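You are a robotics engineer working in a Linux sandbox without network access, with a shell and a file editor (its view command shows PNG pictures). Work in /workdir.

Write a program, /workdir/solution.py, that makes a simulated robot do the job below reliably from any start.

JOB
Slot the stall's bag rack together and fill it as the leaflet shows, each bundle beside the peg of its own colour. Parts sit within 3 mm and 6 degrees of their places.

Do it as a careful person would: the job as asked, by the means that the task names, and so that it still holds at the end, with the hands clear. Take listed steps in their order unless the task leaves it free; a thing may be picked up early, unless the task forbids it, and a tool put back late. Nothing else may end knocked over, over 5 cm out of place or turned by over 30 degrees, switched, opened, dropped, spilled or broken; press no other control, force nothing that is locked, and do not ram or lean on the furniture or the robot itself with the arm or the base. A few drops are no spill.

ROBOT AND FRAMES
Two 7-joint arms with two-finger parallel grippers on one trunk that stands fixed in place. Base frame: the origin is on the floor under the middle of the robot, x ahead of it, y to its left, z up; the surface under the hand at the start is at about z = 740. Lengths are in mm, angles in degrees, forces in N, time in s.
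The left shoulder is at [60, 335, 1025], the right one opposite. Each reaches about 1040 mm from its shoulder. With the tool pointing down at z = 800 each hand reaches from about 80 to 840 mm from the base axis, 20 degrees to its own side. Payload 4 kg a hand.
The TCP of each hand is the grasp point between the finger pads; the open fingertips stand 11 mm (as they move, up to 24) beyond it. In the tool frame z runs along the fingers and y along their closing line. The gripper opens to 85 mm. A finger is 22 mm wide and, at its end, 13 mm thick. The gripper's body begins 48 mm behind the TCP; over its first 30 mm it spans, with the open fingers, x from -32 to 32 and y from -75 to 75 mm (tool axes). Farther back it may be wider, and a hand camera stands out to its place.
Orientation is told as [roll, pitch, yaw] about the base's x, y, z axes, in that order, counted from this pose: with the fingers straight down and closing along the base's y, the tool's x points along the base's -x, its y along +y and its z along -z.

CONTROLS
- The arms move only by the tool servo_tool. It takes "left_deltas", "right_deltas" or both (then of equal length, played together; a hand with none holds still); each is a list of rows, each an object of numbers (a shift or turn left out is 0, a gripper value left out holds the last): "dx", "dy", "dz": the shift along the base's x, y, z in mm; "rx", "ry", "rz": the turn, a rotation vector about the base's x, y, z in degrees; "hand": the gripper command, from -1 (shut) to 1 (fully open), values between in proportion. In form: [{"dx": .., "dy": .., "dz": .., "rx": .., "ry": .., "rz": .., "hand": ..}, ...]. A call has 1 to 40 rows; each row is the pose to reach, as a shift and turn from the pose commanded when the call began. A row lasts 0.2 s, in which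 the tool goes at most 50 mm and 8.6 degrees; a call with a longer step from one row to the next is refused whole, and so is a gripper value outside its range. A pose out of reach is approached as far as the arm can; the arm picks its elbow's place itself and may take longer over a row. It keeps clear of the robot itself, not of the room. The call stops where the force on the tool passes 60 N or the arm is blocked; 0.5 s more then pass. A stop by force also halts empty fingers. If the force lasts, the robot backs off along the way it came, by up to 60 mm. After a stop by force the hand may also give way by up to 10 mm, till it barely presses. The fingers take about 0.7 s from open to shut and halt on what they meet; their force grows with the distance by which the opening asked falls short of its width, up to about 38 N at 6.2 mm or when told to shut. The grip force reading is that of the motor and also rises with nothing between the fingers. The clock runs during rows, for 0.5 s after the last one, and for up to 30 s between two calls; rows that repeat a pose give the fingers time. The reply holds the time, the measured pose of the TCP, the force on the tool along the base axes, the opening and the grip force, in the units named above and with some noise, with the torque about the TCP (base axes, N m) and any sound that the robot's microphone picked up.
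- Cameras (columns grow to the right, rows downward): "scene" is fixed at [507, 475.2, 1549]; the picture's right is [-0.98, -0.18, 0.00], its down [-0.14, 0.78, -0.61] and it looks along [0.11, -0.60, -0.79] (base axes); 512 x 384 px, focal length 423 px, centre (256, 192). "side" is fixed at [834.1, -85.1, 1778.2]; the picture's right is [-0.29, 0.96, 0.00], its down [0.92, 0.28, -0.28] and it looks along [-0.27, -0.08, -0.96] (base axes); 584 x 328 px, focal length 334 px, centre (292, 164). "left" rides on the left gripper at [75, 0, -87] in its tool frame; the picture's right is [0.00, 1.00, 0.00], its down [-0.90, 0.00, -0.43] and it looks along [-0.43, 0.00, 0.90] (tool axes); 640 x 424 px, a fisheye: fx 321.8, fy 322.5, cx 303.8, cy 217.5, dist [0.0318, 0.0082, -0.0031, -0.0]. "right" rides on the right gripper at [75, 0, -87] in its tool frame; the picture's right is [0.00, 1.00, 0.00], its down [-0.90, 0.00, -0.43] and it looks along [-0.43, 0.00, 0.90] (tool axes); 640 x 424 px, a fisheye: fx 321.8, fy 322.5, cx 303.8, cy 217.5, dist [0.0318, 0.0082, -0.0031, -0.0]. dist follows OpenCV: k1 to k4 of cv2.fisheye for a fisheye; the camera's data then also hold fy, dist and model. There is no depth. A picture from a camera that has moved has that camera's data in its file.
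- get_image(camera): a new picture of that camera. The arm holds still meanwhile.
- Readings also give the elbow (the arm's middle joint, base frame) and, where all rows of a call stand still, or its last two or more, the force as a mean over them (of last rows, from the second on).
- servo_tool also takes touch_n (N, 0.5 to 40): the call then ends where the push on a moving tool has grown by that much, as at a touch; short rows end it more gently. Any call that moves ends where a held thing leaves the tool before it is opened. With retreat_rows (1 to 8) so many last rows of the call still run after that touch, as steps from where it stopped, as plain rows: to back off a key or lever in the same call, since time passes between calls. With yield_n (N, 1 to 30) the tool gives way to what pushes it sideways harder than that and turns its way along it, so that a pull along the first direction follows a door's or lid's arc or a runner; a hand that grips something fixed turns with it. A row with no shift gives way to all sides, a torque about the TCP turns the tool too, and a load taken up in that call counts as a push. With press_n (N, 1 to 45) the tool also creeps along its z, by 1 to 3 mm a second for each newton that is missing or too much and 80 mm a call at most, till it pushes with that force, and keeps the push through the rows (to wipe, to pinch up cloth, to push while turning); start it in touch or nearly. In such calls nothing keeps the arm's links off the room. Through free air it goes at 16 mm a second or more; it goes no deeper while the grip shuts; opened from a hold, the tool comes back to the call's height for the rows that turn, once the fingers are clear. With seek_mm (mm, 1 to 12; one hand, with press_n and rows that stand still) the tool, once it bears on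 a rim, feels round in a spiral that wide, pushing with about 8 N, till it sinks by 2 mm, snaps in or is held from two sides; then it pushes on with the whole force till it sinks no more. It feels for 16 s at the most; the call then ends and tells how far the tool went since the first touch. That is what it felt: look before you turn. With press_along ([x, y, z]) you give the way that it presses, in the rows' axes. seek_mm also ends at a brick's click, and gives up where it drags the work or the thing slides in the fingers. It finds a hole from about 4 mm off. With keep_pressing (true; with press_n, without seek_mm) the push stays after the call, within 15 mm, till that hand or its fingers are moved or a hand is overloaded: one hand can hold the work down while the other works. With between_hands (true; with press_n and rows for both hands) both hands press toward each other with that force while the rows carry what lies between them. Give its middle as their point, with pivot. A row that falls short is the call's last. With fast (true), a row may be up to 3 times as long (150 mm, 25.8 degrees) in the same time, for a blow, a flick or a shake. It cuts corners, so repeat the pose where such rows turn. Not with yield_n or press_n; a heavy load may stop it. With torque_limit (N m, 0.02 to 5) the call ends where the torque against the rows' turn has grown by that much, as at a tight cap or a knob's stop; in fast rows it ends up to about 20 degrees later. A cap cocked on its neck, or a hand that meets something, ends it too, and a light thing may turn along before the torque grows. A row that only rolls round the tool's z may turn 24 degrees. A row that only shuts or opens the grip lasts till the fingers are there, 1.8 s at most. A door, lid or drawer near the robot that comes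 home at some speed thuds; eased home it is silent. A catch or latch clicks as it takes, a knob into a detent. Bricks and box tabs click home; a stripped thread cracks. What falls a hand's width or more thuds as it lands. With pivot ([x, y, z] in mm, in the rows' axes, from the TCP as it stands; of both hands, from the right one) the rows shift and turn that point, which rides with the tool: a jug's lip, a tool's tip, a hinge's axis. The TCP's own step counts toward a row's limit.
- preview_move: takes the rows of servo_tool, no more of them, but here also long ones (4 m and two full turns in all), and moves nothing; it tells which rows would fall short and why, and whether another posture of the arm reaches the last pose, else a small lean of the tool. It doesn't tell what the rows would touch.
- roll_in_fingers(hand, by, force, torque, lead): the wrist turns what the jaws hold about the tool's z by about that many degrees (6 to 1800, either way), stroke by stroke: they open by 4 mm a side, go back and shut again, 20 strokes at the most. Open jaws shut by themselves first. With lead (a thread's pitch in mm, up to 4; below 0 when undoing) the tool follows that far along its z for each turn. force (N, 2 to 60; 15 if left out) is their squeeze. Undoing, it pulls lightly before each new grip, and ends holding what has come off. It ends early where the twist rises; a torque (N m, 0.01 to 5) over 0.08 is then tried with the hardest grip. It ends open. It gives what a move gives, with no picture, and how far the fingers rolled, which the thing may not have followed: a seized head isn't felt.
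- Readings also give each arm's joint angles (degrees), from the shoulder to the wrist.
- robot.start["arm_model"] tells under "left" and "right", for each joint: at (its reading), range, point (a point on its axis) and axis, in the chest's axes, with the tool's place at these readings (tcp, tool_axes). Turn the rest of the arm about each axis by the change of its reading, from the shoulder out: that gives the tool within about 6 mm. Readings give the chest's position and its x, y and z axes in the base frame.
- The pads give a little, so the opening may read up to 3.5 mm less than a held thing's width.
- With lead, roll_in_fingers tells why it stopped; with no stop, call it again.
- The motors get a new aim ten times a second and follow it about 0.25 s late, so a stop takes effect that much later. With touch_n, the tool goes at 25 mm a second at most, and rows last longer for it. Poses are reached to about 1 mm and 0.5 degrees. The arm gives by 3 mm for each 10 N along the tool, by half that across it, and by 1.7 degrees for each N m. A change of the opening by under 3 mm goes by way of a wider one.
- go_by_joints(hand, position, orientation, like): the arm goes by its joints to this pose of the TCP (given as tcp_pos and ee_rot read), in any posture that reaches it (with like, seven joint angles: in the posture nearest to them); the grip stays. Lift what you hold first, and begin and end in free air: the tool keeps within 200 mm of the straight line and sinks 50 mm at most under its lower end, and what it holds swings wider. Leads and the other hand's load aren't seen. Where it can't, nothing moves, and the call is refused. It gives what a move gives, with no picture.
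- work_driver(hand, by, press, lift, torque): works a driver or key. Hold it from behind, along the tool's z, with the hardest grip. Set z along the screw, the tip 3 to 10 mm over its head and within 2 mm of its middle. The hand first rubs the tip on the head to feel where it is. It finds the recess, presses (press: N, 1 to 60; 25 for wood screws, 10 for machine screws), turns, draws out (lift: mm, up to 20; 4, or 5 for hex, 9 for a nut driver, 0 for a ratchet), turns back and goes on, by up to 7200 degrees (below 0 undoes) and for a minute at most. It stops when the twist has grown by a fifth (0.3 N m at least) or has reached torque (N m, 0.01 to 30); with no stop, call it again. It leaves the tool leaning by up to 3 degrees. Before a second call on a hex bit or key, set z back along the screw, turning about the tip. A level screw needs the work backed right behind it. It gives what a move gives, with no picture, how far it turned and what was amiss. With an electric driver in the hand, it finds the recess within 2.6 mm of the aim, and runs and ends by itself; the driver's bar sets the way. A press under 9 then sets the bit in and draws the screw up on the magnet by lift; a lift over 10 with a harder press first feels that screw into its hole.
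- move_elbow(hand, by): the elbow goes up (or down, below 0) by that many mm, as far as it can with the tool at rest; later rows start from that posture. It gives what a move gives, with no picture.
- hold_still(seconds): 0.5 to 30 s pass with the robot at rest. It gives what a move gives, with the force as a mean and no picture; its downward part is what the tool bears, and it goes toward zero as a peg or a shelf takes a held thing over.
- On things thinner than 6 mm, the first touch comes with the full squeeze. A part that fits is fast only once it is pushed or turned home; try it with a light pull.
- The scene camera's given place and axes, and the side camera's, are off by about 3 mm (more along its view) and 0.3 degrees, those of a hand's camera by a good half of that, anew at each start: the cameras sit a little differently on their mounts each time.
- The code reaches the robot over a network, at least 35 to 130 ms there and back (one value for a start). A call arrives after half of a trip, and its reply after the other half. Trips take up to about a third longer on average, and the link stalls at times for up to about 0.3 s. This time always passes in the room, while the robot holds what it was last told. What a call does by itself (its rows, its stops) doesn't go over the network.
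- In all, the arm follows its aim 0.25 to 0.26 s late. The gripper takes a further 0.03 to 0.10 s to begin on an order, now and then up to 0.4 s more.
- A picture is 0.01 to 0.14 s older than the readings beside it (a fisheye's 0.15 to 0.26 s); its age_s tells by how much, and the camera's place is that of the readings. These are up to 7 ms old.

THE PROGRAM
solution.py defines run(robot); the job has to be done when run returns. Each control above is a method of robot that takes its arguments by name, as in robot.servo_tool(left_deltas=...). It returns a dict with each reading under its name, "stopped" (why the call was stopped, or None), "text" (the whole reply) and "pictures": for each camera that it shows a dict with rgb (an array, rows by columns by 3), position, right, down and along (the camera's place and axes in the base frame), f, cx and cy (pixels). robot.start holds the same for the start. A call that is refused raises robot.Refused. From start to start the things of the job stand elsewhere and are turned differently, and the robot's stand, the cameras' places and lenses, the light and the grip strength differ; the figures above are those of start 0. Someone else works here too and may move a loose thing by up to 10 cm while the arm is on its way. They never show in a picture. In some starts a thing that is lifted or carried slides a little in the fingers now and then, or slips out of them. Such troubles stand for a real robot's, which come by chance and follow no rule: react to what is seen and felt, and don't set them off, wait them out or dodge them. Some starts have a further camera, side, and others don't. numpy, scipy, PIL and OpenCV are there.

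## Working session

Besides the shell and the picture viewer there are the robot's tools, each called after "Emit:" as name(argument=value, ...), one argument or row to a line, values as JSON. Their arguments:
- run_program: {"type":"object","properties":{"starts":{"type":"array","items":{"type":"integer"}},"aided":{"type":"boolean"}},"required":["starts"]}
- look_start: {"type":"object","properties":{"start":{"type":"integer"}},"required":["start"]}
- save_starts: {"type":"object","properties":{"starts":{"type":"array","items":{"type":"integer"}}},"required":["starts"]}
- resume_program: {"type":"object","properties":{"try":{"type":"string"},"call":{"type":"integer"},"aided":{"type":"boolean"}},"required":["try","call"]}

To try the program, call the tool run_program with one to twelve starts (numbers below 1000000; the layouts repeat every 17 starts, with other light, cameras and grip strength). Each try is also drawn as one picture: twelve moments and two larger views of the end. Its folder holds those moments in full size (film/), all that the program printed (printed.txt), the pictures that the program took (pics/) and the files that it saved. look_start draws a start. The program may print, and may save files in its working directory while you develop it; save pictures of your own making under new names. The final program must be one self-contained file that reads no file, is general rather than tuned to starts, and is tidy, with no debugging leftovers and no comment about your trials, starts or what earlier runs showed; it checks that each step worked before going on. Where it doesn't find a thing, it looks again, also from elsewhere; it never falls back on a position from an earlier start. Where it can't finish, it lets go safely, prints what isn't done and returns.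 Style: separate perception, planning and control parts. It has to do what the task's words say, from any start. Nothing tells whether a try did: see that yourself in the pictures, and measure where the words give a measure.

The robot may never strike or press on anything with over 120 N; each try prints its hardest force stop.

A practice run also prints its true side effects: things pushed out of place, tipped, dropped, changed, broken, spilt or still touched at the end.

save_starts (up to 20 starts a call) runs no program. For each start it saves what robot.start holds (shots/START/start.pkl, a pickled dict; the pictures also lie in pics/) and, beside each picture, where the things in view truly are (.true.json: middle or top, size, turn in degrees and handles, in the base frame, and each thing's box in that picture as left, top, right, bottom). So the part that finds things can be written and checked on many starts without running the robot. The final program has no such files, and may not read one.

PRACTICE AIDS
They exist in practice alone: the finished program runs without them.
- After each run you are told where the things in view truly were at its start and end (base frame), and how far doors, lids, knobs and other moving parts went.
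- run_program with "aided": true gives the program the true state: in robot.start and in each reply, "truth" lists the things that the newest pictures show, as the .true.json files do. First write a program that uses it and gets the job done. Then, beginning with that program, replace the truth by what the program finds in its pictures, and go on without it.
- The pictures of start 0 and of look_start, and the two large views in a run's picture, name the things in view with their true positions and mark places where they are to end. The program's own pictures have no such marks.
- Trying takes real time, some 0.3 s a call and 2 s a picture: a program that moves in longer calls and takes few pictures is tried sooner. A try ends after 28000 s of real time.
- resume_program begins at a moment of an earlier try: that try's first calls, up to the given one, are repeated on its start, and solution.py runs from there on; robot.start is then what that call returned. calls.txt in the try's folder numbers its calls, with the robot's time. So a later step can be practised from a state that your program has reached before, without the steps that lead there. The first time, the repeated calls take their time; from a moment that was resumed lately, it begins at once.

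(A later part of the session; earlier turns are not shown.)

```bash
cd /workdir; cat src/55_plan.py | sed -n 1,360p
```

```text
def route(arm, start, goal, body, obstacles, other_arm, spin):
    """A way up, across and down that keeps the body (boxes in the tool frame) clear, as three legs."""
    ends = np.array([start, goal])
    clear_ends, apart = body.gaps(ends, obstacles), min(40.0, arm.gaps(ends[:1], body, other_arm)[0] - 5)
    reach, strain = length(body.corners()[:, :2]).max(), min(0.0, arm.margin(start, strict=False) - 1)
    best, best_slack = None, -4.0
    for height in np.arange(min(start[2, 3], goal[2, 3]), 1140, 15.0):
        a, b = (shift(z=max(height - end[2, 3], 0)) @ end for end in ends)
        across = arm.between(a, b, np.linspace(0, 1, 41), spin)
        legs = [arm.pulled_in(leg) for leg in (line(start, a, 8), across, line(b, goal, 8))]
        path = np.concatenate(legs)
        needed = np.full(len(path), 24.0)
        for end, clear in zip(ends, clear_ends):
            strayed = length(place_of(path - end)[:, :2]) + reach * length(path[:, :3, 0] - end[:3, 0])
            needed = np.minimum(needed, clear - 1 + 0.4 * strayed)
        slack = (body.gaps(path, obstacles) - needed).min()
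        if (slack > best_slack and arm.margin(path[8:-8], strict=False).min() > strain
                and arm.gaps(path, body, other_arm).min() > apart):
            best, best_slack = legs, slack
            if slack >= 0:
                break
    return best


def eyes_round(target, away, slopes):
    """Points on rings above a target, at some angles from the vertical."""
    return np.array([apply(level(*target, azimuth) @ turn(Y, slope), away * Z)
                     for slope in slopes for azimuth in range(0, 360, 20)])


def poses_seeing(eye, target):
    """Tool poses that put the hand's camera at an eye point, with the target in view and clear of the fingers."""
    toward = swing(-Z, target - eye)
    turns = (Rotation.from_rotvec(np.repeat([[0.0], [0.35], [0.7], [1.0]], 18, 0) * toward, degrees=True)
             * Rotation.from_rotvec(np.tile(np.arange(0, 360, 20), 4)[:, None] * Z, degrees=True))
    poses = np.tile(np.eye(4), (len(turns), 1, 1))
    poses[:, :3, :3] = turns.as_matrix() @ DOWN[:3, :3]
    poses[:, :3, 3] = eye - poses[:, :3, :3] @ place_of(CAMERA_MOUNT)
    return poses[in_view(poses, target)]


def in_view(tools, target):
    cameras = tools @ CAMERA_MOUNT
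    right, down, along = np.einsum('ni,nij->jn', target - place_of(cameras), cameras[:, :3, :3])
    return (abs(right) < 0.5 * along) & (down > -0.42 * along) & (down < 0.03 * along)


def insight(shape, pose, eye, blockers, freedoms):
    """How firmly the edges that an eye sees pin down some of a thing's six freedoms (an information matrix)."""
    lines = shape.edges(apply(inv(pose), eye))
    lines = lines[~blockers.hide(eye, apply(pose, lines[:, :3]))]
    sight = lines[:, :3] - apply(inv(pose), eye)
    normals = np.cross(unit(sight), lines[:, 3:]) * (300 / length(sight))[:, None]
    rows = np.c_[normals, np.cross(lines[:, :3], normals) / shape.size.max() * 2][:, freedoms]
    return rows.T @ rows


# ======================================================================================================
# Planning: grasps and moves
# ======================================================================================================

def pinch(x, z, tilt=0.0, yaw=0.0, skew=0.0):
    """The tool's axes at a point of a part; with no turns it comes from above and closes along the part's y."""
    return shift(x, 0, z) @ turn(Z, yaw) @ turn(X, skew) @ turn(Y, tilt) @ DOWN


def usual(grasp):
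    """Whether a grasp is from above, square and near the middle, as it takes to press a part home."""
    x, _, z = apply(grasp, PAD_DEPTH * Z)
    return grasp[2, 2] < -0.55 and abs(grasp[2, 1]) < 0.07 and abs(x) < 50 and z > 0


class Grasps:
    """Ways to hold a kind of part at one width, as tool poses in its frame, and the turns that leave it the same.

    Each choice is a pinch, how far the fingertips go beyond it, and a cost.
    """

    def __init__(self, width, openings, play, choices, turns=(0, 180), rescue=False):
        self.width, self.openings, self.play, self.rescue = width, openings, play, rescue
        self.poses = np.array([pose @ shift(z=bite - finger_reach(width)) for pose, bite, _ in choices])
        self.costs = np.array([cost for _, _, cost in choices], float)
        self.symmetries = np.array([turn(Z, degrees) for degrees in turns])

    def only(self, pose, width):
        """The one grasp by which a part is held."""
        held = copy.copy(self)
        held.poses, held.costs, held.width = pose[None], np.zeros(1), width
        return held


def plate_grasps(shape, offsets):
    """Grasps on the top edge, best near the first offset, where the camera also sees the plate's end."""
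    thickness, top = shape.size[1], shape.size[2] / 2
    return Grasps(thickness, (22.0, 30.0), 10.0,
                  [(pinch(x, top - depth, tilt), 12, 0.04 * abs(x - offsets[0]) + abs(tilt - 2) / 12 + (24 - depth) / 3)
                   for x in offsets for depth in (24, 14, 12, 9, 6) for tilt in (0, -10, 10, -20, 20, -30, 30, -40, 40, 50)])


GRASPS = {
    SIDE: plate_grasps(SIDE, (-24, 0, 24)),
    WALL: plate_grasps(WALL, (-22, 0, 22)),
    SIGN: plate_grasps(SIGN, (-20, 0, 20, 40)),
    POST: Grasps(16.0, (28.0, 36.0), 10.0,
                 [(pinch(0, z, tilt, yaw), 12, 0.07 * abs(tilt) + (z - 44) / 3)
                  for z in (44, 54) for yaw in (0, 90) for tilt in range(-40, 51, 10)]),
    BUNDLE: Grasps(34.0, (41.0, 46.0, 54.0, 68.0), 6.0,
                   [(pinch(x, 57.5 - depth, tilt), 6, 0.06 * abs(x) + 0.08 * abs(tilt) + 0.75 * (28 - depth))
                    for x in (0, -20, 20, -40, 40) for tilt in (0, -12, 12, -24, 24, 36) for depth in (16, 22, 28)]),
    PEG: Grasps(19.0, (26.0, 32.0), 7.0,
                [(pinch(side * x, z, side * tilt), bite, cost) for side in (1, -1) for x, z, tilt, bite, cost in (
                    (0, 4, 0, 10, 0), (0, 4, 6, 10, 0), (0, 4, 10, 9, 0.2), (0, 3, 15, 8, 0.5), (4.5, 4, 0, 10, 0.7),
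                    (4.5, 4, 5, 10, 0.7), (5.5, 5, -2.5, 9, 1.5), (0, 1, 30, 4, 2), (0, -0.4, 45, 1, 3),
                    (0, 2.4, 60, 3.5, 3), (0, 3, 75, 5.5, 2), (0, 0, 90, 8, 1), (0, 5, 90, 8, 2), (0, -5, 90, 8, 2),
                    (0, -3, 105, 5.5, 2), (0, -2.4, 120, 3.5, 3), (0, 0.4, 135, 1, 3))], range(0, 360, 15))}


def all_round(width, openings, choices):
    """Grasps on a box, repeated on its opposite sides."""
    flips = [np.eye(4), *(turn(axis, 180) for axis in (X, Y, Z))]
    choices = [(flip @ pose, bite, cost) for flip in flips for pose, bite, cost in choices]
    return Grasps(width, openings, 10.0, choices, (0,), rescue=True)


def edge_grasps(shape, openings, depths, skews=(0,)):
    """Grasps across a flat thing's thickness, anywhere round its edge."""
    end, _, top = shape.size / 2
    spots = [(x, top, 0) for x in np.linspace(14 - end, end - 14, 9)] + [(end, z, 90) for z in (14 - top, 0, top - 14)]
    return all_round(shape.size[1], openings, [
        (shift(x, 0, z) @ turn(Y, side) @ pinch(0, 10 - depth, tilt, skew=skew), 10,
         0.03 * abs(x) + 0.05 * abs(tilt) + 0.3 * abs(skew) + 0.4 * (depths[0] - depth))
        for x, z, side in spots for depth in depths for tilt in (0, -25, 25, -50, 50) for skew in skews
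        if not skew or (abs(x) < 40 and abs(tilt) < 30)])


def face_grasps(shape):
    """Grasps across a plate's height, for one that lies on its face; the shallow ones keep the fingers off the table."""
    _, thickness, height = shape.size
    return all_round(height, (height + 9, 84.0), [
        (turn(X, 90) @ pinch(x, thickness / 2, tilt, skew=skew),
         thickness + beyond - 11 * np.sin(np.radians(abs(tilt))) + height / 2 * np.sin(np.radians(abs(skew))),
         4 + 0.03 * abs(x) + 0.25 * abs(tilt) + 0.4 * abs(skew) - 0.5 * beyond)
        for x in (-88, -76, -38, -20, 20, 38, 76, 88) for beyond in (-1, 7)
        for tilt, skew in ((0, 0), (-12, 0), (12, 0), (-24, 0), (24, 0), (0, -12), (0, 12))])


def post_grasps():
    """Grasps anywhere along a post; the shallow ones keep the fingers off the table that it lies on."""
    tilts = (0, 25, 45, 68, 90)
    bites = [(tilt, 0, 12) for tilt in tilts] + [(90, roll, 3) for roll in (-25, -12, 12, 25)]
    bites += [(tilt, 0, (7 - 11 * np.cos(np.radians(tilt))) / np.sin(np.radians(tilt))) for tilt in tilts[2:]]
    return all_round(16.0, (26.0, 36.0), [
        (pinch(0, z, side * tilt, yaw + roll), bite, 0.02 * abs(z - 30) + 0.3 * (12 - bite) + 0.2 * abs(roll))
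        for tilt, roll, bite in bites for side in (1, -1) for z in (66, 58, 44, 30, 10) for yaw in (0, 90)])


def peg_grasps(width, openings, choices):
    """Grasps on a peg from any side, each given by its height along the peg, its tilt, its bite and its cost."""
    return Grasps(width, openings, 7.0, [(pinch(0, z, side * tilt), bite, cost) for z, tilt, bite, cost in choices
                                         for side in (1, -1)], range(0, 360, 15), rescue=True)


def by_stem(part, grasp):
    return part.shape is PEG and apply(grasp, PAD_DEPTH * Z)[2] < -PEG.HALF


def snatches(peg, rack):
    """Grasps from above on a peg at a pose, with the fingers turned any way; as they shut they turn it to suit them."""
    axis, choices = peg[:3, 2], {}
    stances = [(0, 0, aside) for aside in np.arange(-9, 10, 1.5)] + [
        (*lean, aside) for lean in ((-15, 0), (15, 0), (-30, 0), (30, 0), (0, -15), (0, 15)) for aside in (0, -5, 5)]
    for yaw, (tilt, skew, aside), bite in itertools.product(yaw_of(rack) + np.arange(0, 360, 15), stances, (7, 2)):
        tool = shift(*place_of(peg)) @ turn(Z, yaw) @ pinch(aside, 0, tilt, skew=skew)
        along = tool[:3, 1] @ axis
        across = np.sqrt(max(1 - along ** 2, 0))
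        ends = np.outer((1, -1), (PEG.HALF * abs(along) + PEG.RADIUS * across, PEG.STEM_RADIUS * across)) + (0, PEG.TIP * along)
        cost = np.ptp(ends) / 5 + (abs(tilt) + 2 * abs(skew)) / 15 + abs(aside) / 3 + (7 - bite) / 2
        choices.setdefault(4 * round(np.ptp(ends) / 4) + 8.0, []).append(
            (inv(peg) @ tool @ shift(y=(ends.max() + ends.min()) / 2), bite, cost))
    return [Grasps(0.0, (opening,), 10.0, some, (0,), rescue=True) for opening, some in choices.items()]


def nudges(shape, pose, way, others, drag):
    """Clear poses of the shut fingers just behind a part that is to go some way, or just above it to drag it."""
    body, hand = shape.boxes.at(pose), gripper_boxes(0, APPROACH)
    tips, toward = gripper_boxes(0).near(20 * Z, 5), -Z if drag else way
    leans = np.array([turn(lean) @ turn(Z, yaw) @ DOWN @ shift(z=-finger_reach(0)) for yaw in range(0, 360, 90)
                      for lean in (0 * X, -15 * X, 15 * X, -30 * X, 30 * X, -20 * Y, 15 * Y)])
    offsets = ((0, 6), (0, -6, 6), (2, 5)) if drag else ((-20, -14, -4), (0, -7, 7, -14, 14), (-8, -4, -1, 2, 5))
    spots = []
    for aim in apply(pose, np.outer((0, -0.38, 0.38), shape.size * (shape.size == shape.size.max()))):
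        if shape is not PEG and length(np.cross(aim - place_of(pose), toward)) > 45 or not spots:
            touch = aim - 300 * toward * (1 - body.entries(aim - 300 * toward, aim[None])[0])
            spots += [level(*touch, np.degrees(np.arctan2(way[1], way[0]))) @ shift(*by) for by in itertools.product(*offsets)]
    starts = (np.array(spots)[:, None] @ leans).reshape(-1, 4, 4)
    starts = starts[tips.gaps(shift(*(7 if drag else RUN_UP) * toward) @ starts, body, 0.0) < -min(shape.size.min() / 2, 3.5)]
    for boxes in (tips, hand):
        starts = starts[boxes.gaps(starts, body + others, 2.0) > 1]
    return starts[::len(starts) // 120 + 1]


# Grasps for parts that have fallen, or that the usual ones do not reach.
RESCUES = {shape: [edge_grasps(shape, (16.0, 24.0), (22, 13)), face_grasps(shape)] for shape in (SIDE, WALL, SIGN)}
RESCUES |= {BUNDLE: [edge_grasps(BUNDLE, (41.0, 46.0, 54.0, 68.0), (28, 18), (0, -12, 12, -21, 21))],
            POST: [post_grasps()]}
STEM_GRASPS = peg_grasps(8.0, (18.0, 26.0), ((-24, 90, 8, 0), (-27, 75, 7, 3), (-25, 105, 7, 1), (-25, 120, 6, 1),
                                             (-23, 150, 5, 1), (-22, 180, 8, 0), (-22, 180, 5, 2)))
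RESCUES[PEG] = [STEM_GRASPS, peg_grasps(19.0, (26.0, 32.0), ((5, 90, 8, 0), (1, 90, 8, 1), (10, 90, 8, 2), (4, 75, 5.5, 1),
                                                            (3, 60, 3.5, 2), (3, 105, 5.5, 2), (4, 30, 5, 2), (4, 0, 9, 0)))]

# Poses in mid-air, above the rack, among which one is sought where both hands can hold a part.
MEETINGS = (np.array([level(x, 0, TABLE + z, yaw) @ turn(X, lean) for x in (440, 520, 600) for z in (260, 320)
                      for yaw in (0, -25, 25, -50, 50) for lean in (0, -25, 25)])[:, None]
            @ np.array([turn(Y, roll) for roll in range(0, 360, 15)])).reshape(-1, 4, 4)
APPROACH, MEETING_APPROACH, RUN_UP = 70.0, 130.0, 14.0


def clearance_cost(gaps):
    return np.where(gaps > 0, 10 / np.maximum(gaps, 1.5) - 1 + 12 * np.maximum(1.5 - gaps, 0), np.inf)


@dataclass
class Option:
    """One end of a move: the part's pose as gripped (in the frame of its place), the opening and any drop."""
    local: np.ndarray
    opening: float
    drop: float


@dataclass
class Move:
    """A part's way to its next place; with no pick it is held already, with no target it is only taken up."""
    part: Part
    arm: Arm
    grasp: np.ndarray
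    width: float
    cost: float
    pick: Option = None
    target: Place = None
    put: Option = None
    offer: np.ndarray = None          # the other hand's pose, if the part is taken from it
    slide: np.ndarray = None          # the fingers' way, if the part is not gripped but slid along
    drag: bool = False                # they then press on its top, and do not push from behind


def cheapest(moves):
    return min((move for move in moves if np.isfinite(move.cost)), key=lambda move: move.cost, default=None)


def cost_of(chain):
    return sum(move.cost + 12 for move in chain) if chain else np.inf


class Planner:
    """Chooses hands, grasps and stops on the way for the scene as it is known."""
    MOST_TRIES = 12

    def __init__(self, scene, arms):
        self.scene, self.arms = scene, arms
        self.failures = {(part, arm): [] for part in scene.parts for arm in arms}
        self.blocked = []             # tool poses on the way to which the hand has met something

    def failed(self, move):
        self.failures[move.part, move.arm].append(move)

    def tries(self, part):
        return sum(len(self.failures[part, arm]) for arm in self.arms)

    def wear(self, part, arm, poses):
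        """A cost for grasps near those that have failed, so that the next try is made another way."""
        changes = [poses - move.grasp for move in self.failures[part, arm]]
        return sum(4 * np.exp(-(length(place_of(change)) / 25) ** 2 - (length(change[:, :3, 2]) / 0.4) ** 2)
                   for change in changes)

    def variants(self, part, place, picking):
        """The part's poses in the grip at a place, with their costs and drops.

        The closing fingers can tip a plate within its slot, and a bundle can be let go a little above its seat, where
        the fingers have no room to go down with it; it then falls straight only if it was held near its middle.
        """
        shape, local = part.shape, place.local
        if picking and place.frame == 'stand':
            pivot = shift(z=7 - shape.size[2] / 2)
            foot = level(*place_of(local @ pivot), yaw_of(local))
            return [(foot @ turn(X, lean) @ inv(pivot), abs(lean), 0.0) for lean in (0, -2.5, 2.5, -4.5, 4.5)]
        drops = np.arange(9.0, 40.0, 3.0) if shape is BUNDLE and place.depth and not picking else []
        return [(local, 0.0, 0.0)] + [(local, 1 + 0.5 * drop, drop) for drop in drops]

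    def options(self, part, place, arm, picking, ignored=(), grasps=None):
        """For each of some grasps, the cost of its best use at a place (or infinity), and that use."""
        grasps, frame = grasps or GRASPS[part.shape], self.scene.frames[place.frame]
        rescue = grasps.rescue
        variants = [(pose @ turned, cost, drop) for turned in grasps.symmetries
                    for pose, cost, drop in ([(place.local, 0.0, 0.0)] if rescue else self.variants(part, place, picking))]
        tools = np.array([shift(z=drop) @ frame @ local for local, _, drop in variants])[:, None] @ grasps.poses
        margins = np.minimum(arm.margin(tools), arm.margin(shift(z=place.depth + 12) @ tools))
        if rescue:
            margins = np.minimum(margins, arm.margin(tools @ shift(z=-APPROACH)))
        margins[arm.margin(arm.pulled_in(shift(z=place.depth + 60) @ tools), strict=False) < 0] = 0
        costs = (np.array([cost for _, cost, _ in variants])[:, None] + 0.08 * np.maximum(45 - margins, 0)
                 + 0.03 * np.maximum(angle(tools[..., :3, 2], -Z) - 45, 0) + 0.01 * np.maximum(-arm.sign * tools[..., 1, 3], 0))
        flattest = 0.1 if rescue else -0.94 if part.shape is PEG and not picking else -0.3
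        costs += np.outer([drop > 0 for _, _, drop in variants], 0.45 * abs(apply(grasps.poses, [PAD_DEPTH * Z])[:, 0, 0]))
        costs[(margins < 1) | (tools[..., 2, 2] > flattest)] = np.inf
        for pose in self.blocked if rescue else ():
            costs[(length(place_of(tools - pose)) < 15) & (length((tools - pose)[..., :3, 2]) < 0.2)
                  & (abs(tools[..., :3, 1] @ pose[:3, 1]) > 0.95)] = np.inf
        others = self.scene.obstacles([part, *ignored]).near(place_of(self.scene.pose(place)), 420)
        live = np.isfinite(costs)
        costs[live] += clearance_cost(gripper_boxes(grasps.width).gaps(tools[live], others, 10.0))
        live = np.isfinite(costs)
        itself = part.shape.boxes.at(self.scene.pose(place)) if picking and part.shape is not PEG else Boxes()
        widths = np.array(grasps.openings if picking else [grasps.width + grasps.play])
        gaps = np.array([np.minimum(gripper_boxes(width, APPROACH * rescue).gaps(tools[live], others + itself, 10.0),
                                    (width - grasps.width) / 2 if picking else 10.0) for width in widths])
        openings = np.zeros(costs.shape)
        openings[live] = widths[gaps.argmax(0)]
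        costs[live] += clearance_cost(gaps.max(0))
        best = costs.argmin(0)
        return costs.min(0), [Option(variants[v][0], openings[v, g], variants[v][2]) for g, v in enumerate(best)]

    def moves(self, part, stops, ignored=()):
        """The cheapest chain of moves that takes a part to one of the last stops, by way of the earlier ones.

        The stops are given as lists of places; the search takes in one more list at a time, from the last.
        """
        grasps = GRASPS[part.shape]

        @cache
        def at(place, arm, picking):
            return self.options(part, place, arm, picking, ignored)

        def hop(source, target):
            found = []
            for arm in self.arms:
                pick_costs, picks = at(source, arm, True)
                if np.isfinite(pick_costs).any():
                    put_costs, puts = at(target, arm, False)
                    costs = pick_costs + put_costs + grasps.costs + self.wear(part, arm, grasps.poses)
                    g = costs.argmin()
                    found.append(Move(part, arm, grasps.poses[g], grasps.width, costs[g], picks[g], target, puts[g]))
            return cheapest(found)

        def best_chain(source, onward):
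            return min(([move, *rest] for target, rest in onward if (move := hop(source, target))),
                       key=cost_of, default=None)

        if part.place.awry or not any(np.isfinite(at(part.place, arm, True)[0]).any() for arm in self.arms):
            return self.rescue(part, ignored, False)
        onward = [(place, []) for place in stops[-1]]
        for places in stops[-2::-1]:
            if (chain := best_chain(part.place, onward)) and cost_of(chain) < 45:
                return chain
            onward += [(place, chain) for place in places if (chain := best_chain(place, onward))]
        stored = part.place.frame in ('bar', 'stand') and part.place.depth > 6 and self.scene.pose(part.place)[2, 2] > 0.97
        return best_chain(part.place, onward) or self.rescue(part, ignored, stored)

    def rescues(self, part):
```

```bash
cd /workdir; cat src/55_plan.py | sed -n 361,670p
```

```text
        """The grasps for a fallen part; those with no width leave it unknown how the part is then held."""
        scene = self.scene
        return RESCUES[part.shape] + (snatches(scene.pose(part.place), scene.frames['rack']) if part.shape is PEG else [])

    def rescue(self, part, ignored, stored):
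        """A chain that takes a part up by any grasp from which there is a way on, or else snatches it.

        For a part that is well stored already, only a way to its seat is of any use.
        """
        found = []
        for grasps, arm in itertools.product(self.rescues(part), self.arms):
            costs, picks = self.options(part, part.place, arm, True, ignored, grasps)
            costs += grasps.costs + self.wear(part, arm, grasps.poses)
            costs += [100 if not grasps.width else 0 if usual(pose) else 6 for pose in grasps.poses]
            found += [Move(part, arm, grasps.poses[g], grasps.width, costs[g], picks[g])
                      for g in np.flatnonzero(np.isfinite(costs))]
        (seats, stops), best = self.destinations(part) if found else ([], []), None
        for move in sorted((move for move in found if move.width), key=lambda move: move.cost)[:60]:
            if best and best[1].cost < 60 and move.cost > best[0].cost + 3:
                break
            if onward := self.onward(part, move.arm, move.grasp, move.width, places=(seats, [] if stored else stops)):
                to_rack = not onward.target or onward.target.frame == 'rack'
                onward.cost += 50 * (part.shape not in (BUNDLE, PEG) and part in self.scene.due() and not to_rack)
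                best = min(best, [move, onward], key=cost_of)
        snatch = cheapest(move for move in found if not move.width and not stored)
        return best or (snatch and [snatch])

    def slides(self, part):
        """The free ways along which a part could be slid, each with the more cost the less it opens the part up."""
        scene, pose = self.scene, self.scene.pose(part.place)
        body, others = part.shape.boxes.at(pose), scene.obstacles([part]).near(place_of(pose), 450)
        tools = [(gripper_boxes(grasps.openings[0]), (pose @ grasps.poses)[(pose @ grasps.poses)[:, 2, 2] < -0.5])
                 for grasps in self.rescues(part)]
        stride = sum(len(poses) for _, poses in tools) // 150 + 1
        lengthwise = yaw_of(pose @ turn(Y, 90 * (part.shape in (PEG, POST))))
        runs = np.arange(0.0, 50 + 0.8 * part.shape.size.max(), 5.0)
        found = []
        for heading in range(0, 360, 15):
            moves = np.array([shift(*apply(turn(Z, lengthwise + heading), run * X)) for run in runs])
            gaps = body.gaps(moves, others, 2.0)
            free = (gaps > min(gaps[0], 0) - 3) & (scene.room_at(place_of(moves @ pose)) > 25)
            ways = []
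            for move in moves[np.minimum.accumulate(free) & (runs > 15)][::-3]:
                count = sum(np.sum(hand.gaps(move @ poses[::stride], others, 3.0) > 2) for hand, poses in tools if len(poses))
                ways.append((40 / (count + 1) + length(place_of(move)) / 25 + 3 * (heading % 180 > 0), place_of(move)))
            found += sorted(ways, key=lambda way: way[0])[:2]
        return sorted(found, key=lambda way: way[0])

    def shove(self, part):
        """A chain of one move, in which the shut fingers slide a fallen part out of a corner."""
        scene, pose = self.scene, self.scene.pose(part.place)
        if not (part.place.awry or part.shape is PEG and (part.place.frame == 'table' or pose[2, 2] < 0.9)):
            return None
        others, hand, found = scene.obstacles([part]).near(place_of(pose), 450), gripper_boxes(0, APPROACH), []
        for (cost, slide), drag in itertools.product(self.slides(part), (False, True)):
            if found and cost + 14 * drag > cheapest(found).cost:
                continue
            starts, run = nudges(part.shape, pose, unit(slide), others, drag), slide + RUN_UP * unit(slide) * (not drag)
            paths = np.array([shift(*share * run) for share in np.linspace(0, 1, int(length(run) / 12) + 2)])[:, None] @ starts
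            gaps = hand.gaps(paths.reshape(-1, 4, 4), others, 10.0).reshape(paths.shape[:2]).min(0)
            aside = length(np.cross(apply(starts, [finger_reach(0) * Z])[:, 0] - place_of(pose), unit(slide)))
            for arm in self.arms if len(starts) else ():
                costs = (cost + 14 * drag + aside / 8 + clearance_cost(gaps) / 2 + angle(starts[:, :3, 2], -Z) / 15
                         + 2 * self.wear(part, arm, inv(pose) @ starts))
                costs[arm.margin(paths).min(0) < 1] = np.inf
                if np.isfinite(costs.min()):
                    found.append(Move(part, arm, inv(pose) @ starts[costs.argmin()], 0.0, costs.min(), slide=run, drag=drag))
        return [cheapest(found)] if found else None

    def destinations(self, part):
        """The seats and the stops that a held part may be taken to, as lists of places, best first."""
        return [[seat] for seat in self.seats(part) if part in self.scene.due()], self.stops_for(part)[::-1]

    def onward(self, part, arm, grasp, width, regrip=False, places=None):
        """Where a held part can go: to its seat, to a stop, or to either of them by way of the other hand."""
        held = GRASPS[part.shape].only(grasp, width)
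        seats, stops = places or self.destinations(part)
        to_seat, to_stop = (self.set_down, seats), (self.set_down, stops)
        by_hand = (self.hand_over, seats + stops)
        if by_stem(part, grasp):
            ways = [by_hand]
        elif part.shape is PEG:
            ways = [to_seat, to_stop][::-1 if regrip else 1] + [(self.lend, seats + stops)]
        elif regrip or not usual(grasp):
            ways = [to_stop, by_hand, to_seat] if regrip or part.shape is BUNDLE else [by_hand, to_stop, to_seat]
        else:
            ways = [to_seat, to_stop, by_hand] if part.shape is BUNDLE else [to_seat, (self.hand_over, seats), to_stop, by_hand]
        return next((move for way, choices in ways for places in choices if (move := way(part, arm, held, places))), None)

    def set_down(self, part, arm, held, places):
        """The best move of a held part to one of some places, but for those where that has failed twice."""
        failed = [move.target for move in self.failures[part, arm] if move.target and not move.pick]
        found = [(*self.options(part, place, arm, False, grasps=held), place) for place in places
                 if sum(distance(place.local, target.local) < 1 for target in failed) < 2]
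        return cheapest(Move(part, arm, held.poses[0], held.width, costs[0], None, place, puts[0])
                        for costs, puts, place in found)

    def other(self, arm):
        return self.arms[arm is self.arms[0]]

    def takings(self, part, giver, held, grasps, extra):
        """The other arm's best ways to take a held part over in mid-air, as moves and the numbers of their grasps."""
        taker, opening = self.other(giver), grasps.openings[-1]
        giving = (gripper_boxes(held.width) + gripper_boxes(held.width + held.play, APPROACH)).at(held.poses[0])
        costs = np.tile(extra + grasps.costs + self.wear(part, taker, grasps.poses), len(grasps.symmetries))
        tools, live = (grasps.symmetries[:, None] @ grasps.poses).reshape(-1, 4, 4), np.isfinite(costs)
        gaps = np.minimum(gripper_boxes(opening, MEETING_APPROACH).gaps(tools[live], giving, 30.0),
                          gripper_boxes(opening).gaps(tools[live] @ shift(z=-MEETING_APPROACH), giving, 80.0) - 40)
        costs[live] += clearance_cost((gaps - 5) / 2.5) + 3 * abs(tools[live, :3, 1] @ held.poses[0, :3, 1])
        for index in np.argsort(costs)[:8]:
            if np.isfinite(costs[index]) and (pose := self.meeting(giver, held.poses[0], taker, tools[index])) is not None:
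                turned, g = divmod(index, len(grasps.poses))
                yield Move(part, taker, grasps.poses[g], grasps.width, costs[index] + 22,
                           Option(pose @ grasps.symmetries[turned], opening, 0.0), offer=pose @ held.poses[0]), g

    @lru_cache(64)
    def puts(self, part, place, arm):
        return self.options(part, place, arm, False)

    def hand_over(self, part, giver, held, places):
        """The other arm's move that takes a held part over and brings it to one of some places."""
        found = [self.puts(part, place, self.other(giver)) for place in places]
        put_costs = np.array([costs for costs, _ in found])
        for move, g in self.takings(part, giver, held, GRASPS[part.shape], put_costs.min(0)) if places else ():
            best = put_costs[:, g].argmin()
            move.target, move.put = places[best], found[best][1][g]
            return move
        return None

    def lend(self, peg, giver, held, places):
        """The other arm's move that holds a peg by its stem, so that the giver can take it anew to one of some places."""
        for move, _ in self.takings(peg, giver, held, STEM_GRASPS, 0):
            back = self.hand_over(peg, move.arm, STEM_GRASPS.only(move.grasp, move.width), places)
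            move.cost += back.cost if back else np.inf
            return cheapest([move])
        return None

    def meeting(self, giver, giving, taker, taking):
        """A pose for a part in mid-air at which both arms reach their grasps on it; None if there is none."""
        across = apply(giving, -giver.hand * Z) - apply(taking, -taker.hand * Z)
        poses = MEETINGS @ turn(swing(giver.sign * across, Y)) @ shift(*-place_of(giving + taking) / 2)
        merits = np.min([arm.margin(poses @ grasp @ shift(z=-back)) for arm, grasp in ((giver, giving), (taker, taking))
                         for back in (0, MEETING_APPROACH)], 0)
        merits = np.where(merits > 12, np.minimum(merits, 70), -np.inf)
        merits -= 40 * np.maximum((poses @ giving)[:, 2, 2], (poses @ taking)[:, 2, 2])
        body = gripper_boxes(85, APPROACH).at(giving) + gripper_boxes(85, MEETING_APPROACH).at(taking)
        best = np.argsort(-merits)[:200]
        best = best[np.isfinite(merits[best]) & (body.gaps(poses[best], self.scene.obstacles(), 60.0) > 45)]
        return poses[best[0]] if len(best) and length(across) > 230 else None

    def free_places(self, part, yaws):
        """For each arm and yaw, the two nearest places where a part can stand on the table and is in nothing's way."""
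        scene = self.scene
        points, room = scene.table
        here = place_of(scene.pose(part.place) if part.place else scene.frames['rack'])
        busy = [PEG.boxes.at(scene.pose(peg.place)) for peg in scene.all(PEG) if peg.place]
        busy += [scene.FIXTURES[name].boxes.at(scene.frames[name]) for name in ('rack', 'stand') if name in scene.frames]
        obstacles = scene.boxes([part]) + sum(busy, Boxes()).grown(65)
        spots = points[(room > 30) & (points[:, :2] % 10 == 0).all(1)]
        spots = spots[np.argsort(length(spots - here))]
        found = []
        for yaw, arm in itertools.product(yaws, self.arms):
            poses = np.tile(level(0, 0, part.shape.size[2] / 2, yaw), (len(spots), 1, 1))
            poses[:, :3, 3] += spots
            above = np.tile(turn(Z, 180) @ DOWN, (len(spots), 1, 1))
            above[:, :3, 3] = spots + 140 * Z
            poses = poses[arm.margin(above) > 0]
            poses = poses[scene.room_at(apply(poses, part.shape.boxes.corners())).min(1) > 12]
            poses = poses[part.shape.boxes.gaps(poses, obstacles, 80.0) > (50 if part.shape is POST else 28)]
            for _ in range(2):
                found += [Place('table', pose) for pose in poses[:1]]
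                poses = poses[(length(place_of(poses)[:, None] - place_of(poses[:1])) > 70).all(1)]
        return found

    def last_resort(self, arm, part, grip, width):
        """A tool pose that lays a held part on the roomiest bit of table within reach; a peg is laid on its side."""
        def strain(poses):
            return np.maximum(20 - np.minimum(arm.margin(poses), arm.margin(shift(z=100) @ poses)), 0)

        def over(spots, axes):
            poses = np.tile(axes, (len(spots), 1, 1))
            poses[:, :3, 3] = spots - [*apply(axes, place_of(grip))[:2], apply(axes, body.corners())[:, 2].min()]
            return poses

        (points, room), stances = self.scene.table, [turn(Z, 180) @ DOWN]
        things, body = self.scene.boxes(), part.shape.boxes.at(grip) + gripper_boxes(width)
        merits = np.minimum(np.minimum(room, things.distances(points).min(1)), 170) - 10 * strain(over(points, stances[0]))
        best = np.argsort(-merits)[:900:3]
        if part.shape is PEG and abs(grip[2, 2]) > 0.7:
            stances = [turn(Z, yaw) @ DOWN @ turn(Y, lean) for yaw in range(90, 271, 30) for lean in (50, -50)]
        poses = np.concatenate([over(points[best], axes) for axes in stances])
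        merits = np.tile(merits[best], len(stances)) - 10 * strain(poses) + 5 * np.minimum(body.gaps(poses, things, 25.0), 25)
        return poses[merits.argmax()]

    def stops_for(self, part):
        """Where a part can be set down to be gripped anew, as lists in the order in which it would pass them."""
        scene = self.scene
        if part.shape is PEG:
            return [scene.vacant([Place('bar', shift(x, 0, PEG.HALF), SOCKET_DEPTH) for x in BAR_HOLES])]
        if part.shape is BUNDLE:
            bare = not any(other.seat or scene.on_rack(other) for other in scene.parts if other is not part)
            on_base = [Place('rack', level(0, y, BUNDLE.size[2] / 2)) for y in (-50, 0)]
            return [on_base if bare else [], self.free_places(part, (0, 90))]
        if part.shape is POST:
            sockets = [Place('bar', post_in_bar(np.eye(4), x), SOCKET_DEPTH) for x in BAR_POSTS]
            return [scene.vacant(sockets, part) or self.free_places(part, (0,))]
        height, depth = STAND_FLOOR + part.shape.size[2] / 2, STAND.size[2] - STAND_FLOOR
        slots = STAND_SLOTS if part.shape is SIGN else STAND_SLOTS[1:-1]      # one of the end slots is narrower
        return [scene.vacant([Place('stand', shift(0, y, height), depth) for y in slots], part)]

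    def chain(self, part, stops):
        """The moves that bring a part to one of the last stops, led by any that clear bundles or posts out of its way."""
        def near(shape, places):
            spots = np.reshape([place_of(self.scene.pose(place)) for place in places], (-1, 3))
            return [other for other in self.scene.all(shape) if other is not part and other.place and not other.seat
                    and shape.boxes.at(self.scene.pose(other.place)).distances(spots).min(initial=np.inf) < 110]

        best = self.moves(part, stops)
        if cost_of(best) < 32 * len(best or ()):
            return best
        loose = near(BUNDLE, [part.place]) + near(POST, [part.place, *stops[-1][:1]])
        aside = {other: self.moves(other, self.stops_for(other)) for other in loose}
        for count in (1, 2, 3):
            for blockers in itertools.combinations([other for other in loose if aside[other]], count):
                clearing = [move for other in blockers for move in aside[other]]
                if cost_of(clearing) + 12 < cost_of(best) and (rest := self.moves(part, stops, blockers)):
                    best = min(best, clearing + rest, key=cost_of)
        return best

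    def seats(self, part):
        """A part's open seats that nothing lies on; the farthest is to be filled first, so as not to hide the others."""
        scene = self.scene
        strays = scene.boxes([part, *scene.FIXTURES, *(other for other in scene.parts if other.seat)])
        seats = [seat for seat in scene.open_seats(part)
                 if part.shape.boxes.gaps(shift(z=seat.depth / 2)[None] @ scene.pose(seat), strays)[0] > -2]
        return sorted(seats, key=lambda seat: -round(scene.pose(seat)[0, 3] / 30))

    def to_seat(self, part):
        seats = self.seats(part)
        return self.chain(part, [*self.stops_for(part), seats[:1]]) if seats else None

    def to_stop(self, part):
        return self.chain(part, self.stops_for(part))

    def next_move(self):
        """What to do next, by the leaflet's order; None if there is no way on.

        Fallen things are first taken up and stray ones taken off the rack, and lying pegs are stood in the bar while
        the bare base still leaves room to turn them.
        """
        scene = self.scene
        loose = [part for part in scene.parts if part.place and not part.seat and self.tries(part) < self.MOST_TRIES]
        todo = [part for part in loose if part in scene.due()]
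        on_rack = [part for part in loose if scene.on_rack(part)]
        strays = [part for part in loose if part.place.awry or (part in on_rack and part not in todo)]
        lying = [part for part in loose if part.shape is PEG and scene.pose(part.place)[2, 2] < 0.9
                 and self.tries(part) < 3 and not any(other.seat for other in scene.parts)]
        ready = [part for part in todo if part not in strays]
        for plan, parts in [(self.to_stop, strays), (self.to_stop, lying),
                            (self.to_seat, [part for part in ready if part in on_rack]), (self.shove, on_rack),
                            *((self.to_seat, [part]) for part in ready if part.shape is BUNDLE),
                            (self.to_seat, ready), (self.shove, todo), (self.shove, strays)]:
            if chain := min(map(plan, parts), key=cost_of, default=None):
                return chain[0]
        return None

    def lookouts(self, hands, eyes, spot):
        """Poses that see a spot from one of some eye points, best first, for hands given with their arms and poses."""
        obstacles = self.scene.obstacles() + Boxes.spanning((0, 1500, -1500, 1500, TABLE, TABLE + 150))
        target, found = np.r_[spot[:2], TABLE + 50], []
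        for (hand, arm, present), eye in itertools.product(hands, eyes):
            poses = poses_seeing(eye, target)
            poses = poses[arm.margin(poses) > 15]
            poses = poses[gripper_boxes(85).gaps(poses, obstacles, 40.0) > 30]
            if len(poses):
                effort = (length(place_of(poses - present)) / 1500 + length((poses - present)[:, :3, 0]) / 8
                          + np.maximum(60 - arm.margin(poses), 0) / 200 - arm.sign * spot[1] / 500
                          + length(eye - eyes.mean(0)) / 300)
                found.append((effort.min(), hand, poses[effort.argmin()]))
        return [(hand, pose) for _, hand, pose in sorted(found, key=lambda entry: entry[0])]

    def watchposts(self, arm, present, part, pose, tool, working):
        """Poses from which an idle hand's camera adds most to the working hand's own view of a part, best first."""
        blockers = self.scene.boxes([part]) + working
        target = place_of(pose) - 0.3 * part.shape.size[2] * Z
        freedoms = sliding_freedoms(inv(tool) @ pose)
        own = insight(part.shape, pose, place_of(tool @ CAMERA_MOUNT), blockers, freedoms) + 0.05 * np.eye(freedoms.sum())
        obstacles = self.scene.obstacles() + Boxes.spanning((0, 1500, -1500, 1500, TABLE, TABLE + 110))
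        swept = sum((working.at(shift(z=z)) for z in (-110, -55, 15)), Boxes())
        body, found = gripper_boxes(85), []
        choices = [poses_seeing(eye, target) for eye in eyes_round(target, 320, (30, 45, 58))]
        for poses in [present[None][in_view(present[None], target)], *choices]:
            poses = poses[arm.margin(poses) > 20]
            poses = poses[body.gaps(poses, obstacles, 40.0) > 30]
            poses = poses[arm.gaps(poses, body, swept) > 50]
            if len(poses):
                seen = insight(part.shape, pose, place_of(poses[0] @ CAMERA_MOUNT), blockers, freedoms)
                effort = (length(place_of(poses - present)) / 1500 + length((poses - present)[:, :3, 0]) / 8
                          + np.maximum(60 - arm.margin(poses), 0) / 200)
                merit = np.log(np.linalg.eigvalsh(own + seen)[0]) - effort.min() + 0.3 * (effort.min() < 0.02)
                found.append((merit, poses[effort.argmin()]))
        return [pose for _, pose in sorted(found, key=lambda entry: -entry[0])]
```

```bash
cd /workdir; grep -n "bundle" runs/021_start132/dbg.txt | head -5; awk '/MOVE red bundle/{f=1} f' runs/021_start132/dbg.txt | cut -c1-220 | head -70; echo; awk '/MOVE red bundle/{f=1} f' runs/021_start119/dbg.txt | cut -c1-220 | head -60
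```

```text
284:[442]    confirm red bundle (0.82, 638, array([-0.1,  0.2,  0.3, -0.1, -0. ,  0.3]))
285:[442]    confirm green bundle (0.85, 792, array([ 0.2, -0.1, -0. ,  0. ,  0.1, -0.1]))
286:[442]    confirm purple bundle (0.79, 522, array([-0. ,  0.3,  0.3,  0.2, -0.1,  0. ]))
287:[442]    confirm orange bundle (0.84, 717, array([-0.2,  1.1,  0.2,  0.2,  0. ,  0.4]))
345:[519] MOVE red bundle right pick  ('rack', [0.0, 72.0, 52.0], np.float64(24.0)) pad [-0.  0. 38.] [ 0.  0. -1.] 22 t 1083.7
[519] MOVE red bundle right pick  ('rack', [0.0, 72.0, 52.0], np.float64(24.0)) pad [-0.  0. 38.] [ 0.  0. -1.] 22 t 1083.7
[521]    confirm red bundle (0.69, 62, array([-0.6, -0.4,  0. , -0. ,  0. , -0.5]))
[524]    width 34.0
[531]    register [(0.89, 404, array([-0.7,  0.3, -0.2,  0. ])), (0.87, 408, array([ 0.9, -1. , -0.8,  0.1]))]
[531]    in hand red bundle 171 (0.77, array([ 0.1, -0.4,  0. ])) (0.77, array([ 0.1, -0.4,  0. ])) 
[531]    change [ 0.8  0.4 -0.2 -0.  -0.   0. ]
[534]    register [(0.88, 408, array([ 0.3, -0.7, -0.2, -0. ])), (0.86, 382, array([ 1.5, -1.3, -0.5,  0. ]))]
[534]    in hand red bundle 169 (0.75, array([-0. ,  0.2,  0. ])) (0.74, array([-0.2,  0.8,  0.4])) 
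[534]    change [-0.4 -0.7  0.4 -0.  -0.   0. ]
[538]    register [(0.87, 377, array([ 0.4,  0.5,  0.5, -0. ])), (0.85, 362, array([ 1.2, -0.6, -0.4,  0.1]))]
[538]    in hand red bundle 122 (0.75, array([ 0., -0.,  0.])) (0.82, array([-0.1,  0.6,  0.4])) 
[538]    home True [-0.4 -0.4 -0.4  0.1  0.1  0.1]
[542]    register [(0.87, 514, array([ 0.4,  0.6,  0.1, -0. ])), (0.84, 387, array([ 0.8, -1.2, -0.9,  0.2]))]
[542]    verify red bundle 0.87 172 [-0.5 -0.5 -0.2 -0.4  0.3 -0. ]
[542] MOVE green bundle right pick  ('rack', [0.0, 24.0, 52.0], np.float64(33.0)) pad [-0.  0. 32.] [ 0.  0. -1.] 21 t 1130.4
[544]    confirm green bundle (0.68, 63, array([ 0.7, -0.6, -0.1, -0. ,  0. ,  0.4]))
[547]    width 33.8
[553]    register [(0.89, 369, array([ 0.9, -0.1, -0.3, -0.1])), (0.83, 433, array([ 0.8, -2.5, -1.7,  0.2]))]
[553]    in hand green bundle 165 (0.79, array([-1.1,  0.1,  0.1])) (0.8, array([-1.4,  0.1,  0.3])) 
[553]    change [-2.  -0.   0.4  0.1 -0.1  0.1]
[556]    register [(0.91, 348, array([ 0.2, -0.1,  0.4,  0.1])), (0.77, 431, array([-0.2, -2.4, -1.4,  0.4]))]
[556]    in hand green bundle 164 (0.77, array([-0. ,  0.3, -0.1])) (0.79, array([-0. ,  0.3, -0.1])) 
[556]    change [-0.2 -0.1 -0.1  0.   0.1 -0.2]
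[560]    register [(0.89, 329, array([-1.6,  0.2,  0.5,  0.1])), (0.82, 395, array([-0.3, -2.3, -1.6,  0.3]))]
[560]    in hand green bundle 119 (0.75, array([ 0.,  0., -0.])) (0.75, array([ 0.1,  0.1, -0.1])) 
[560]    home True [ 1.7  0.9 -0.5  0.  -0.  -0.1]
[564]    register [(0.91, 426, array([ 0. , -0.2,  0. ,  0. ])), (0.8, 423, array([ 1.4, -2.5, -2.2,  0.2]))]
[564]    verify green bundle 0.61 170 [ 4.7  1.3 -0.7  1.4 -0.4  0.1]
[564] OFF green bundle [ 4.7  1.3 -0.7  1.4 -0.4  0.1]
[564] Setback: the green bundle does not sit right
[564] MOVE purple bundle right pick  ('rack', [0.0, -24.0, 52.0], np.float64(36.0)) pad [-0.  0. 32.] [ 0.  0. -1.] 20 t 1169.3
[566]    confirm purple bundle None
[566] Setback: the purple bundle is not where it was
[589]    confirm post (0.82, 17, array([ 1.2,  0.3, -0. , -0. ,  0. , -0.1]))
[589]    confirm post (0.87, 39, array([ 0.1,  0.5, -0. ,  0. , -0. ,  0. ]))
[589]    confirm sign (0.77, 124, array([ 0.2, -0.2,  0. ,  0. , -0.1, -0.3]))
[589]    confirm green bundle (0.84, 236, array([ 0.1,  1.3, -0.5, -0.1,  0. ,  0.1]))
[589]    confirm orange bundle (0.79, 824, array([ 0.1,  0.1, -0.3,  0.1, -0.2,  0.2]))
[589] missing [] ['table', 'rack', 'leaflet', 'bar', 'stand']
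[589] MOVE orange bundle right pick  None pad [-72.   0.  37.] [ 0.9  0.  -0.4] 41 t 1216.8
[592]    confirm orange bundle (0.79, 43, array([-0.8,  0.3,  0.1, -0. ,  0.1,  1. ]))
[595]    sounded [-0.3 -0.1  9.2 -0.2  0.1 -0.2] 6.2
[597]    width 34.3
[603]    examine orange bundle 0 (0.82, 188, array([-0.4, -1.7, -1.7, -0.5,  0.5, -1.5])) (0.82, 186, array([-0.4,  1.7,  1.7, -0.5, -0.5,  1.5]))
[603]    way round [22.5 22.5]
[603] MOVE orange bundle right   ('table', [560.0, -360.0, 792.0], 0.0) pad [-69.  -0.  37.] [ 0.9  0.  -0.4] 2 t 1262.8
[608]    in hand orange bundle 188 (0.78, array([ 0.1, -0.9,  0. ])) (0.78, array([ 0.1, -1. , -0. ])) 
[608]    change [-0.8  0.1 -0.4  0.1 -0.   0.1]
[611]    in hand orange bundle 161 (0.78, array([0. , 0.3, 0.1])) (0.8, array([0. , 0.4, 0.2])) 
[611]    change [ 0.4  0.1  0.1  0.  -0.1 -0. ]
[613]    servo right [-10.3   0.6  -5.8   0.2  -0.1   0.1] [-0.3  0.1 -0.4] stopped in row 5 (right hand): the force on the tool changed by as much as was asked; the 
[613]    short -0.2 [-0.5 -1.  -0.2]
[615]    in hand orange bundle 158 (0.84, array([ 0.1, -0.8,  0.2])) (0.84, array([ 0. , -1. ,  0.3])) 
[615]    home True [-0.8  0.3 -0.9 -0.   0.1 -0.2]
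[619]    verify orange bundle 0.77 190 [ 0.1  1.5 -0.3 -0.2  0.2  0.7]
[619] MOVE purple bundle right pick  ('rack', [0.0, -24.0, 52.0], np.float64(36.0)) pad [-0.  0. 32.] [ 0.  0. -1.] 24 t 1282.9
[623]    confirm purple bundle (0.77, 61, array([ 1. ,  0.4,  0. ,  0. , -0. , -0.5]))
[626]    width 34.0
[633]    register [(0.89, 311, array([-0.5, -0.5,  0. , -0.2])), (0.77, 250, array([-2.1,  1. , -0.4, -0.4]))]
[633]    in hand purple bundle 173 (0.74, array([-0.1,  1.7,  0. ])) (0.72, array([-0.1,  1.9,  0.1])) 
[633]    change [ 0.5 -0.4  1.6  0.  -0.   0.2]
[636]    register [(0.92, 277, array([ 0.4,  0. ,  0.5, -0.1])), (0.74, 194, array([-1.5,  1.9, -0.3, -0.2]))]
[636]    in hand purple bundle 143 (0.8, array([ 0.2,  0.4, -0.1])) (0.83, array([ 0.2,  0.5, -0.2])) 
[636]    change [-0.3  0.1 -0.  -0.   0.1  0.2]
[640]    register [(0.91, 232, array([0.6, 0.9, 0. , 0.2])), (0.77, 184, array([-2. ,  1.9, -0.6, -0. ]))]
[640]    in hand purple bundle 106 (0.67, array([-0., -0., -0.])) (0.67, array([-0., -0., -0.])) 
[640]    home True [-0.8 -1.3 -0.7  0.1  0.1  0. ]
[644]    register [(0.87, 403, array([-1.6, -0.2, -0.1, -0. ])), (0.77, 210, array([-2.7,  0.6, -0.3, -0.2]))]
[644]    verify purple bundle 0.86 161 [-0.7 -0.5 -0.7  0.3 -0.1 -0.2]
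[644] MOVE orange bundle right pick  ('rack', [0.0, -72.0, 52.0], np.float64(33.0)) pad [-0.  0. 32.] [ 0.  0. -1.] 19 t 1337.4

[389] MOVE red bundle right pick  ('rack', [0.0, 72.0, 52.0], np.float64(24.0)) pad [-0.  0. 38.] [ 0.  0. -1.] 22 t 786.7
[392]    confirm red bundle (0.69, 61, array([-0.6,  1.5, -0.2, -0. , -0. , -0.1]))
[395]    width 34.1
[403]    register [(0.87, 404, array([-0.7,  0.1, -1.1,  0.1])), (0.76, 464, array([-0.8,  0. , -0.2, -0.1]))]
[403]    in hand red bundle 169 (0.64, array([ 1. , -1. ,  0.1])) (0.67, array([ 1.2, -1.6,  0.3])) 
[403]    change [ 1.8  0.1  0.1 -0.  -0.1 -0.1]
[406]    register [(0.89, 418, array([-1.2,  0.6,  0.2, -0.1])), (0.8, 386, array([-0.1,  0.2,  0.8, -0.2]))]
[406]    in hand red bundle 170 (0.69, array([ 0.2, -0.4,  0. ])) (0.68, array([ 0.2, -0.6,  0.2])) 
[406]    change [ 1.3  0.6 -0.5 -0.  -0.   0. ]
[410]    register [(0.86, 381, array([ 0.4, -0.7,  1.1,  0. ])), (0.76, 405, array([ 1.2, -0.4,  0.4, -0.2]))]
[410]    in hand red bundle 124 (0.72, array([-0.1,  0.1,  0.1])) (0.69, array([-0.6,  0.1,  0.5])) 
[410]    home True [-0.6  0.3 -1.5  0.  -0.  -0.1]
[414]    register [(0.87, 501, array([ 0.3, -0.3, -0.8,  0. ])), (0.76, 419, array([ 0.6, -0. , -0.3, -0.2]))]
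[414]    verify red bundle 0.62 176 [-1.3 -0.1  0.2 -0.3  0.2 -0. ]
[414] MOVE green bundle right pick  ('rack', [0.0, 24.0, 52.0], np.float64(36.0)) pad [ 1.  0. 32.] [-0.2  0.  -1. ] 21 t 840.5
[416]    confirm green bundle (0.68, 60, array([ 0.2, -0.9, -0. ,  0. ,  0. ,  0. ]))
[419]    width 33.9
[425]    register [(0.89, 280, array([ 1.4,  1.2,  0.5, -0.1])), (0.74, 471, array([0.8, 1.6, 0.2, 0.3]))]
[425]    in hand green bundle 164 (0.73, array([ 1.5, -1. ,  0. ])) (0.68, array([ 1.6, -1.4,  0.1])) 
[425]    change [ 0.3  1.2 -1.4  0.  -0.   0.3]
[428]    register [(0.87, 257, array([-0.2,  0.4, -0.5,  0.2])), (0.75, 409, array([-0.5,  0.2,  0.3,  0.4]))]
[428]    in hand green bundle 164 (0.65, array([ 0.1, -0.1, -0.1])) (0.65, array([ 0.5,  0.8, -0.8])) 
[428]    change [ 0.2  0.3  0.5  0.   0.1 -0.2]
[432]    register [(0.83, 255, array([-0.6, -0.6,  0.7, -0. ])), (0.75, 432, array([-0.2, -0.1,  0.6,  0.1]))]
[432]    in hand green bundle 126 (0.63, array([-0.2,  0.1,  0.1])) (0.64, array([-0.6, -0.3,  0.6])) 
[432]    home True [ 0.5  0.5 -0.7 -0.1 -0.  -0.1]
[436]    register [(0.84, 346, array([ 0.8,  0.2, -0.1, -0. ])), (0.74, 435, array([0.3, 0.3, 0.2, 0.2]))]
[436]    verify green bundle 0.81 161 [-4.1  0.   0.1 -0.1  0.4 -0.2]
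[436] MOVE purple bundle right pick  ('rack', [0.0, -24.0, 52.0], np.float64(33.0)) pad [-0.  0. 32.] [ 0.  0. -1.] 19 t 886.4
[439]    confirm purple bundle (0.7, 61, array([ 0. , -0.2, -0.1,  0. , -0. , -0.2]))
[442]    width 34.3
[452]    register [(0.86, 296, array([-1.8, -0.1, -0.4, -0.2])), (0.71, 449, array([-0.5,  0.6,  0.2,  0. ]))]
[452]    in hand purple bundle 172 (0.67, array([ 0.8, -0.6,  0.1])) (0.76, array([ 1.2, -0.7,  0.3])) 
[452]    change [ 2.8 -0.1 -0.2  0.  -0.1  0.2]
[455]    register [(0.89, 291, array([ 0.8, -0.9, -0. , -0.1])), (0.75, 395, array([1.3, 1. , 0.3, 0.2]))]
[455]    in hand purple bundle 169 (0.73, array([0.4, 0.1, 0.2])) (0.76, array([ 0.2, -0. ,  0.4])) 
[455]    change [-0.3 -1.   0.2 -0.1 -0.2  0. ]
[459]    register [(0.79, 232, array([-0.2,  1.3, -0.1,  0.3])), (0.72, 403, array([0.6, 1.6, 0.4, 0.2]))]
[459]    in hand purple bundle 134 (0.68, array([-0.5,  0.5,  0.1])) (0.77, array([-1.2,  1.7, -0.1])) 
[459]    home True [-0.7 -1.   0.1 -0.1  0.2 -0.3]
[463]    register [(0.84, 395, array([ 0.2, -0.3,  0.2, -0.1])), (0.75, 403, array([ 0.8,  0.7,  0.6, -0. ]))]
[463]    verify purple bundle 0.85 176 [-1.1 -0.2  0.2  0.7 -0.1 -0.6]
[463] MOVE orange bundle right pick  ('rack', [0.0, -72.0, 52.0], np.float64(33.0)) pad [-0.  0. 32.] [ 0.  0. -1.] 19 t 945.9
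[466]    confirm orange bundle (0.73, 63, array([-0.3,  0.6, -0.1,  0. ,  0. ,  0.2]))
[469]    width 33.9
[478]    register [(0.81, 201, array([-0.4,  0. ,  0.1, -0.5])), (0.75, 203, array([-0.3,  0. , -0.6,  0.1]))]
[478]    in hand orange bundle 165 (0.68, array([0.2, 0.3, 0.2])) (0.69, array([0. , 0.3, 0.4])) 
[478]    change [ 1.4 -0.1  0.2 -0.1 -0.2  0.5]
[481]    register [(0.84, 206, array([ 0.2, -0.6, -0.1,  0. ])), (0.75, 211, array([ 0. , -0.6, -0.4,  0. ]))]
[481]    in hand orange bundle 160 (0.84, array([-0.1, -0. ,  0.1])) (0.82, array([-0.4, -0. ,  0.5])) 
[481]    change [-0.3 -0.6  0.1  0.1 -0.1 -0.1]
[485]    register [(0.82, 177, array([0.8, 0.5, 0.1, 0.4])), (0.74, 178, array([-0.1,  0.3, -0.5,  0.2]))]
[485]    in hand orange bundle 110 (0.7, array([ 0.1,  0.4, -0.1])) (0.69, array([ 1.1,  1.1, -1.4])) 
[485]    home True [-1.2  0.7 -0.1  0.1 -0.2 -0.6]
[489]    register [(0.85, 310, array([-0.3,  0.2, -0.8, -0.1])), (0.72, 179, array([-1.1,  0.1, -0.4, -0.1]))]
[489]    verify orange bundle 0.67 164 [-0.6  0.9 -0.8  0.6 -0.4  0.1]
[495]    verify red peg 1.0 43 [-1.   0.3 -1.3  0.1  0.   0. ]
[495]    verify green peg 1.0 36 [-0.2  0.4 -2.5 -0.   0.1  0. ]
[495]    verify purple peg 1.0 37 [ 0.5 -0.7 -2.   0.3 -0.1  0. ]
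[495]    verify orange peg 0.96 45 [ 0.3  0.  -1.6  0.3 -0.1 -0. ]
```

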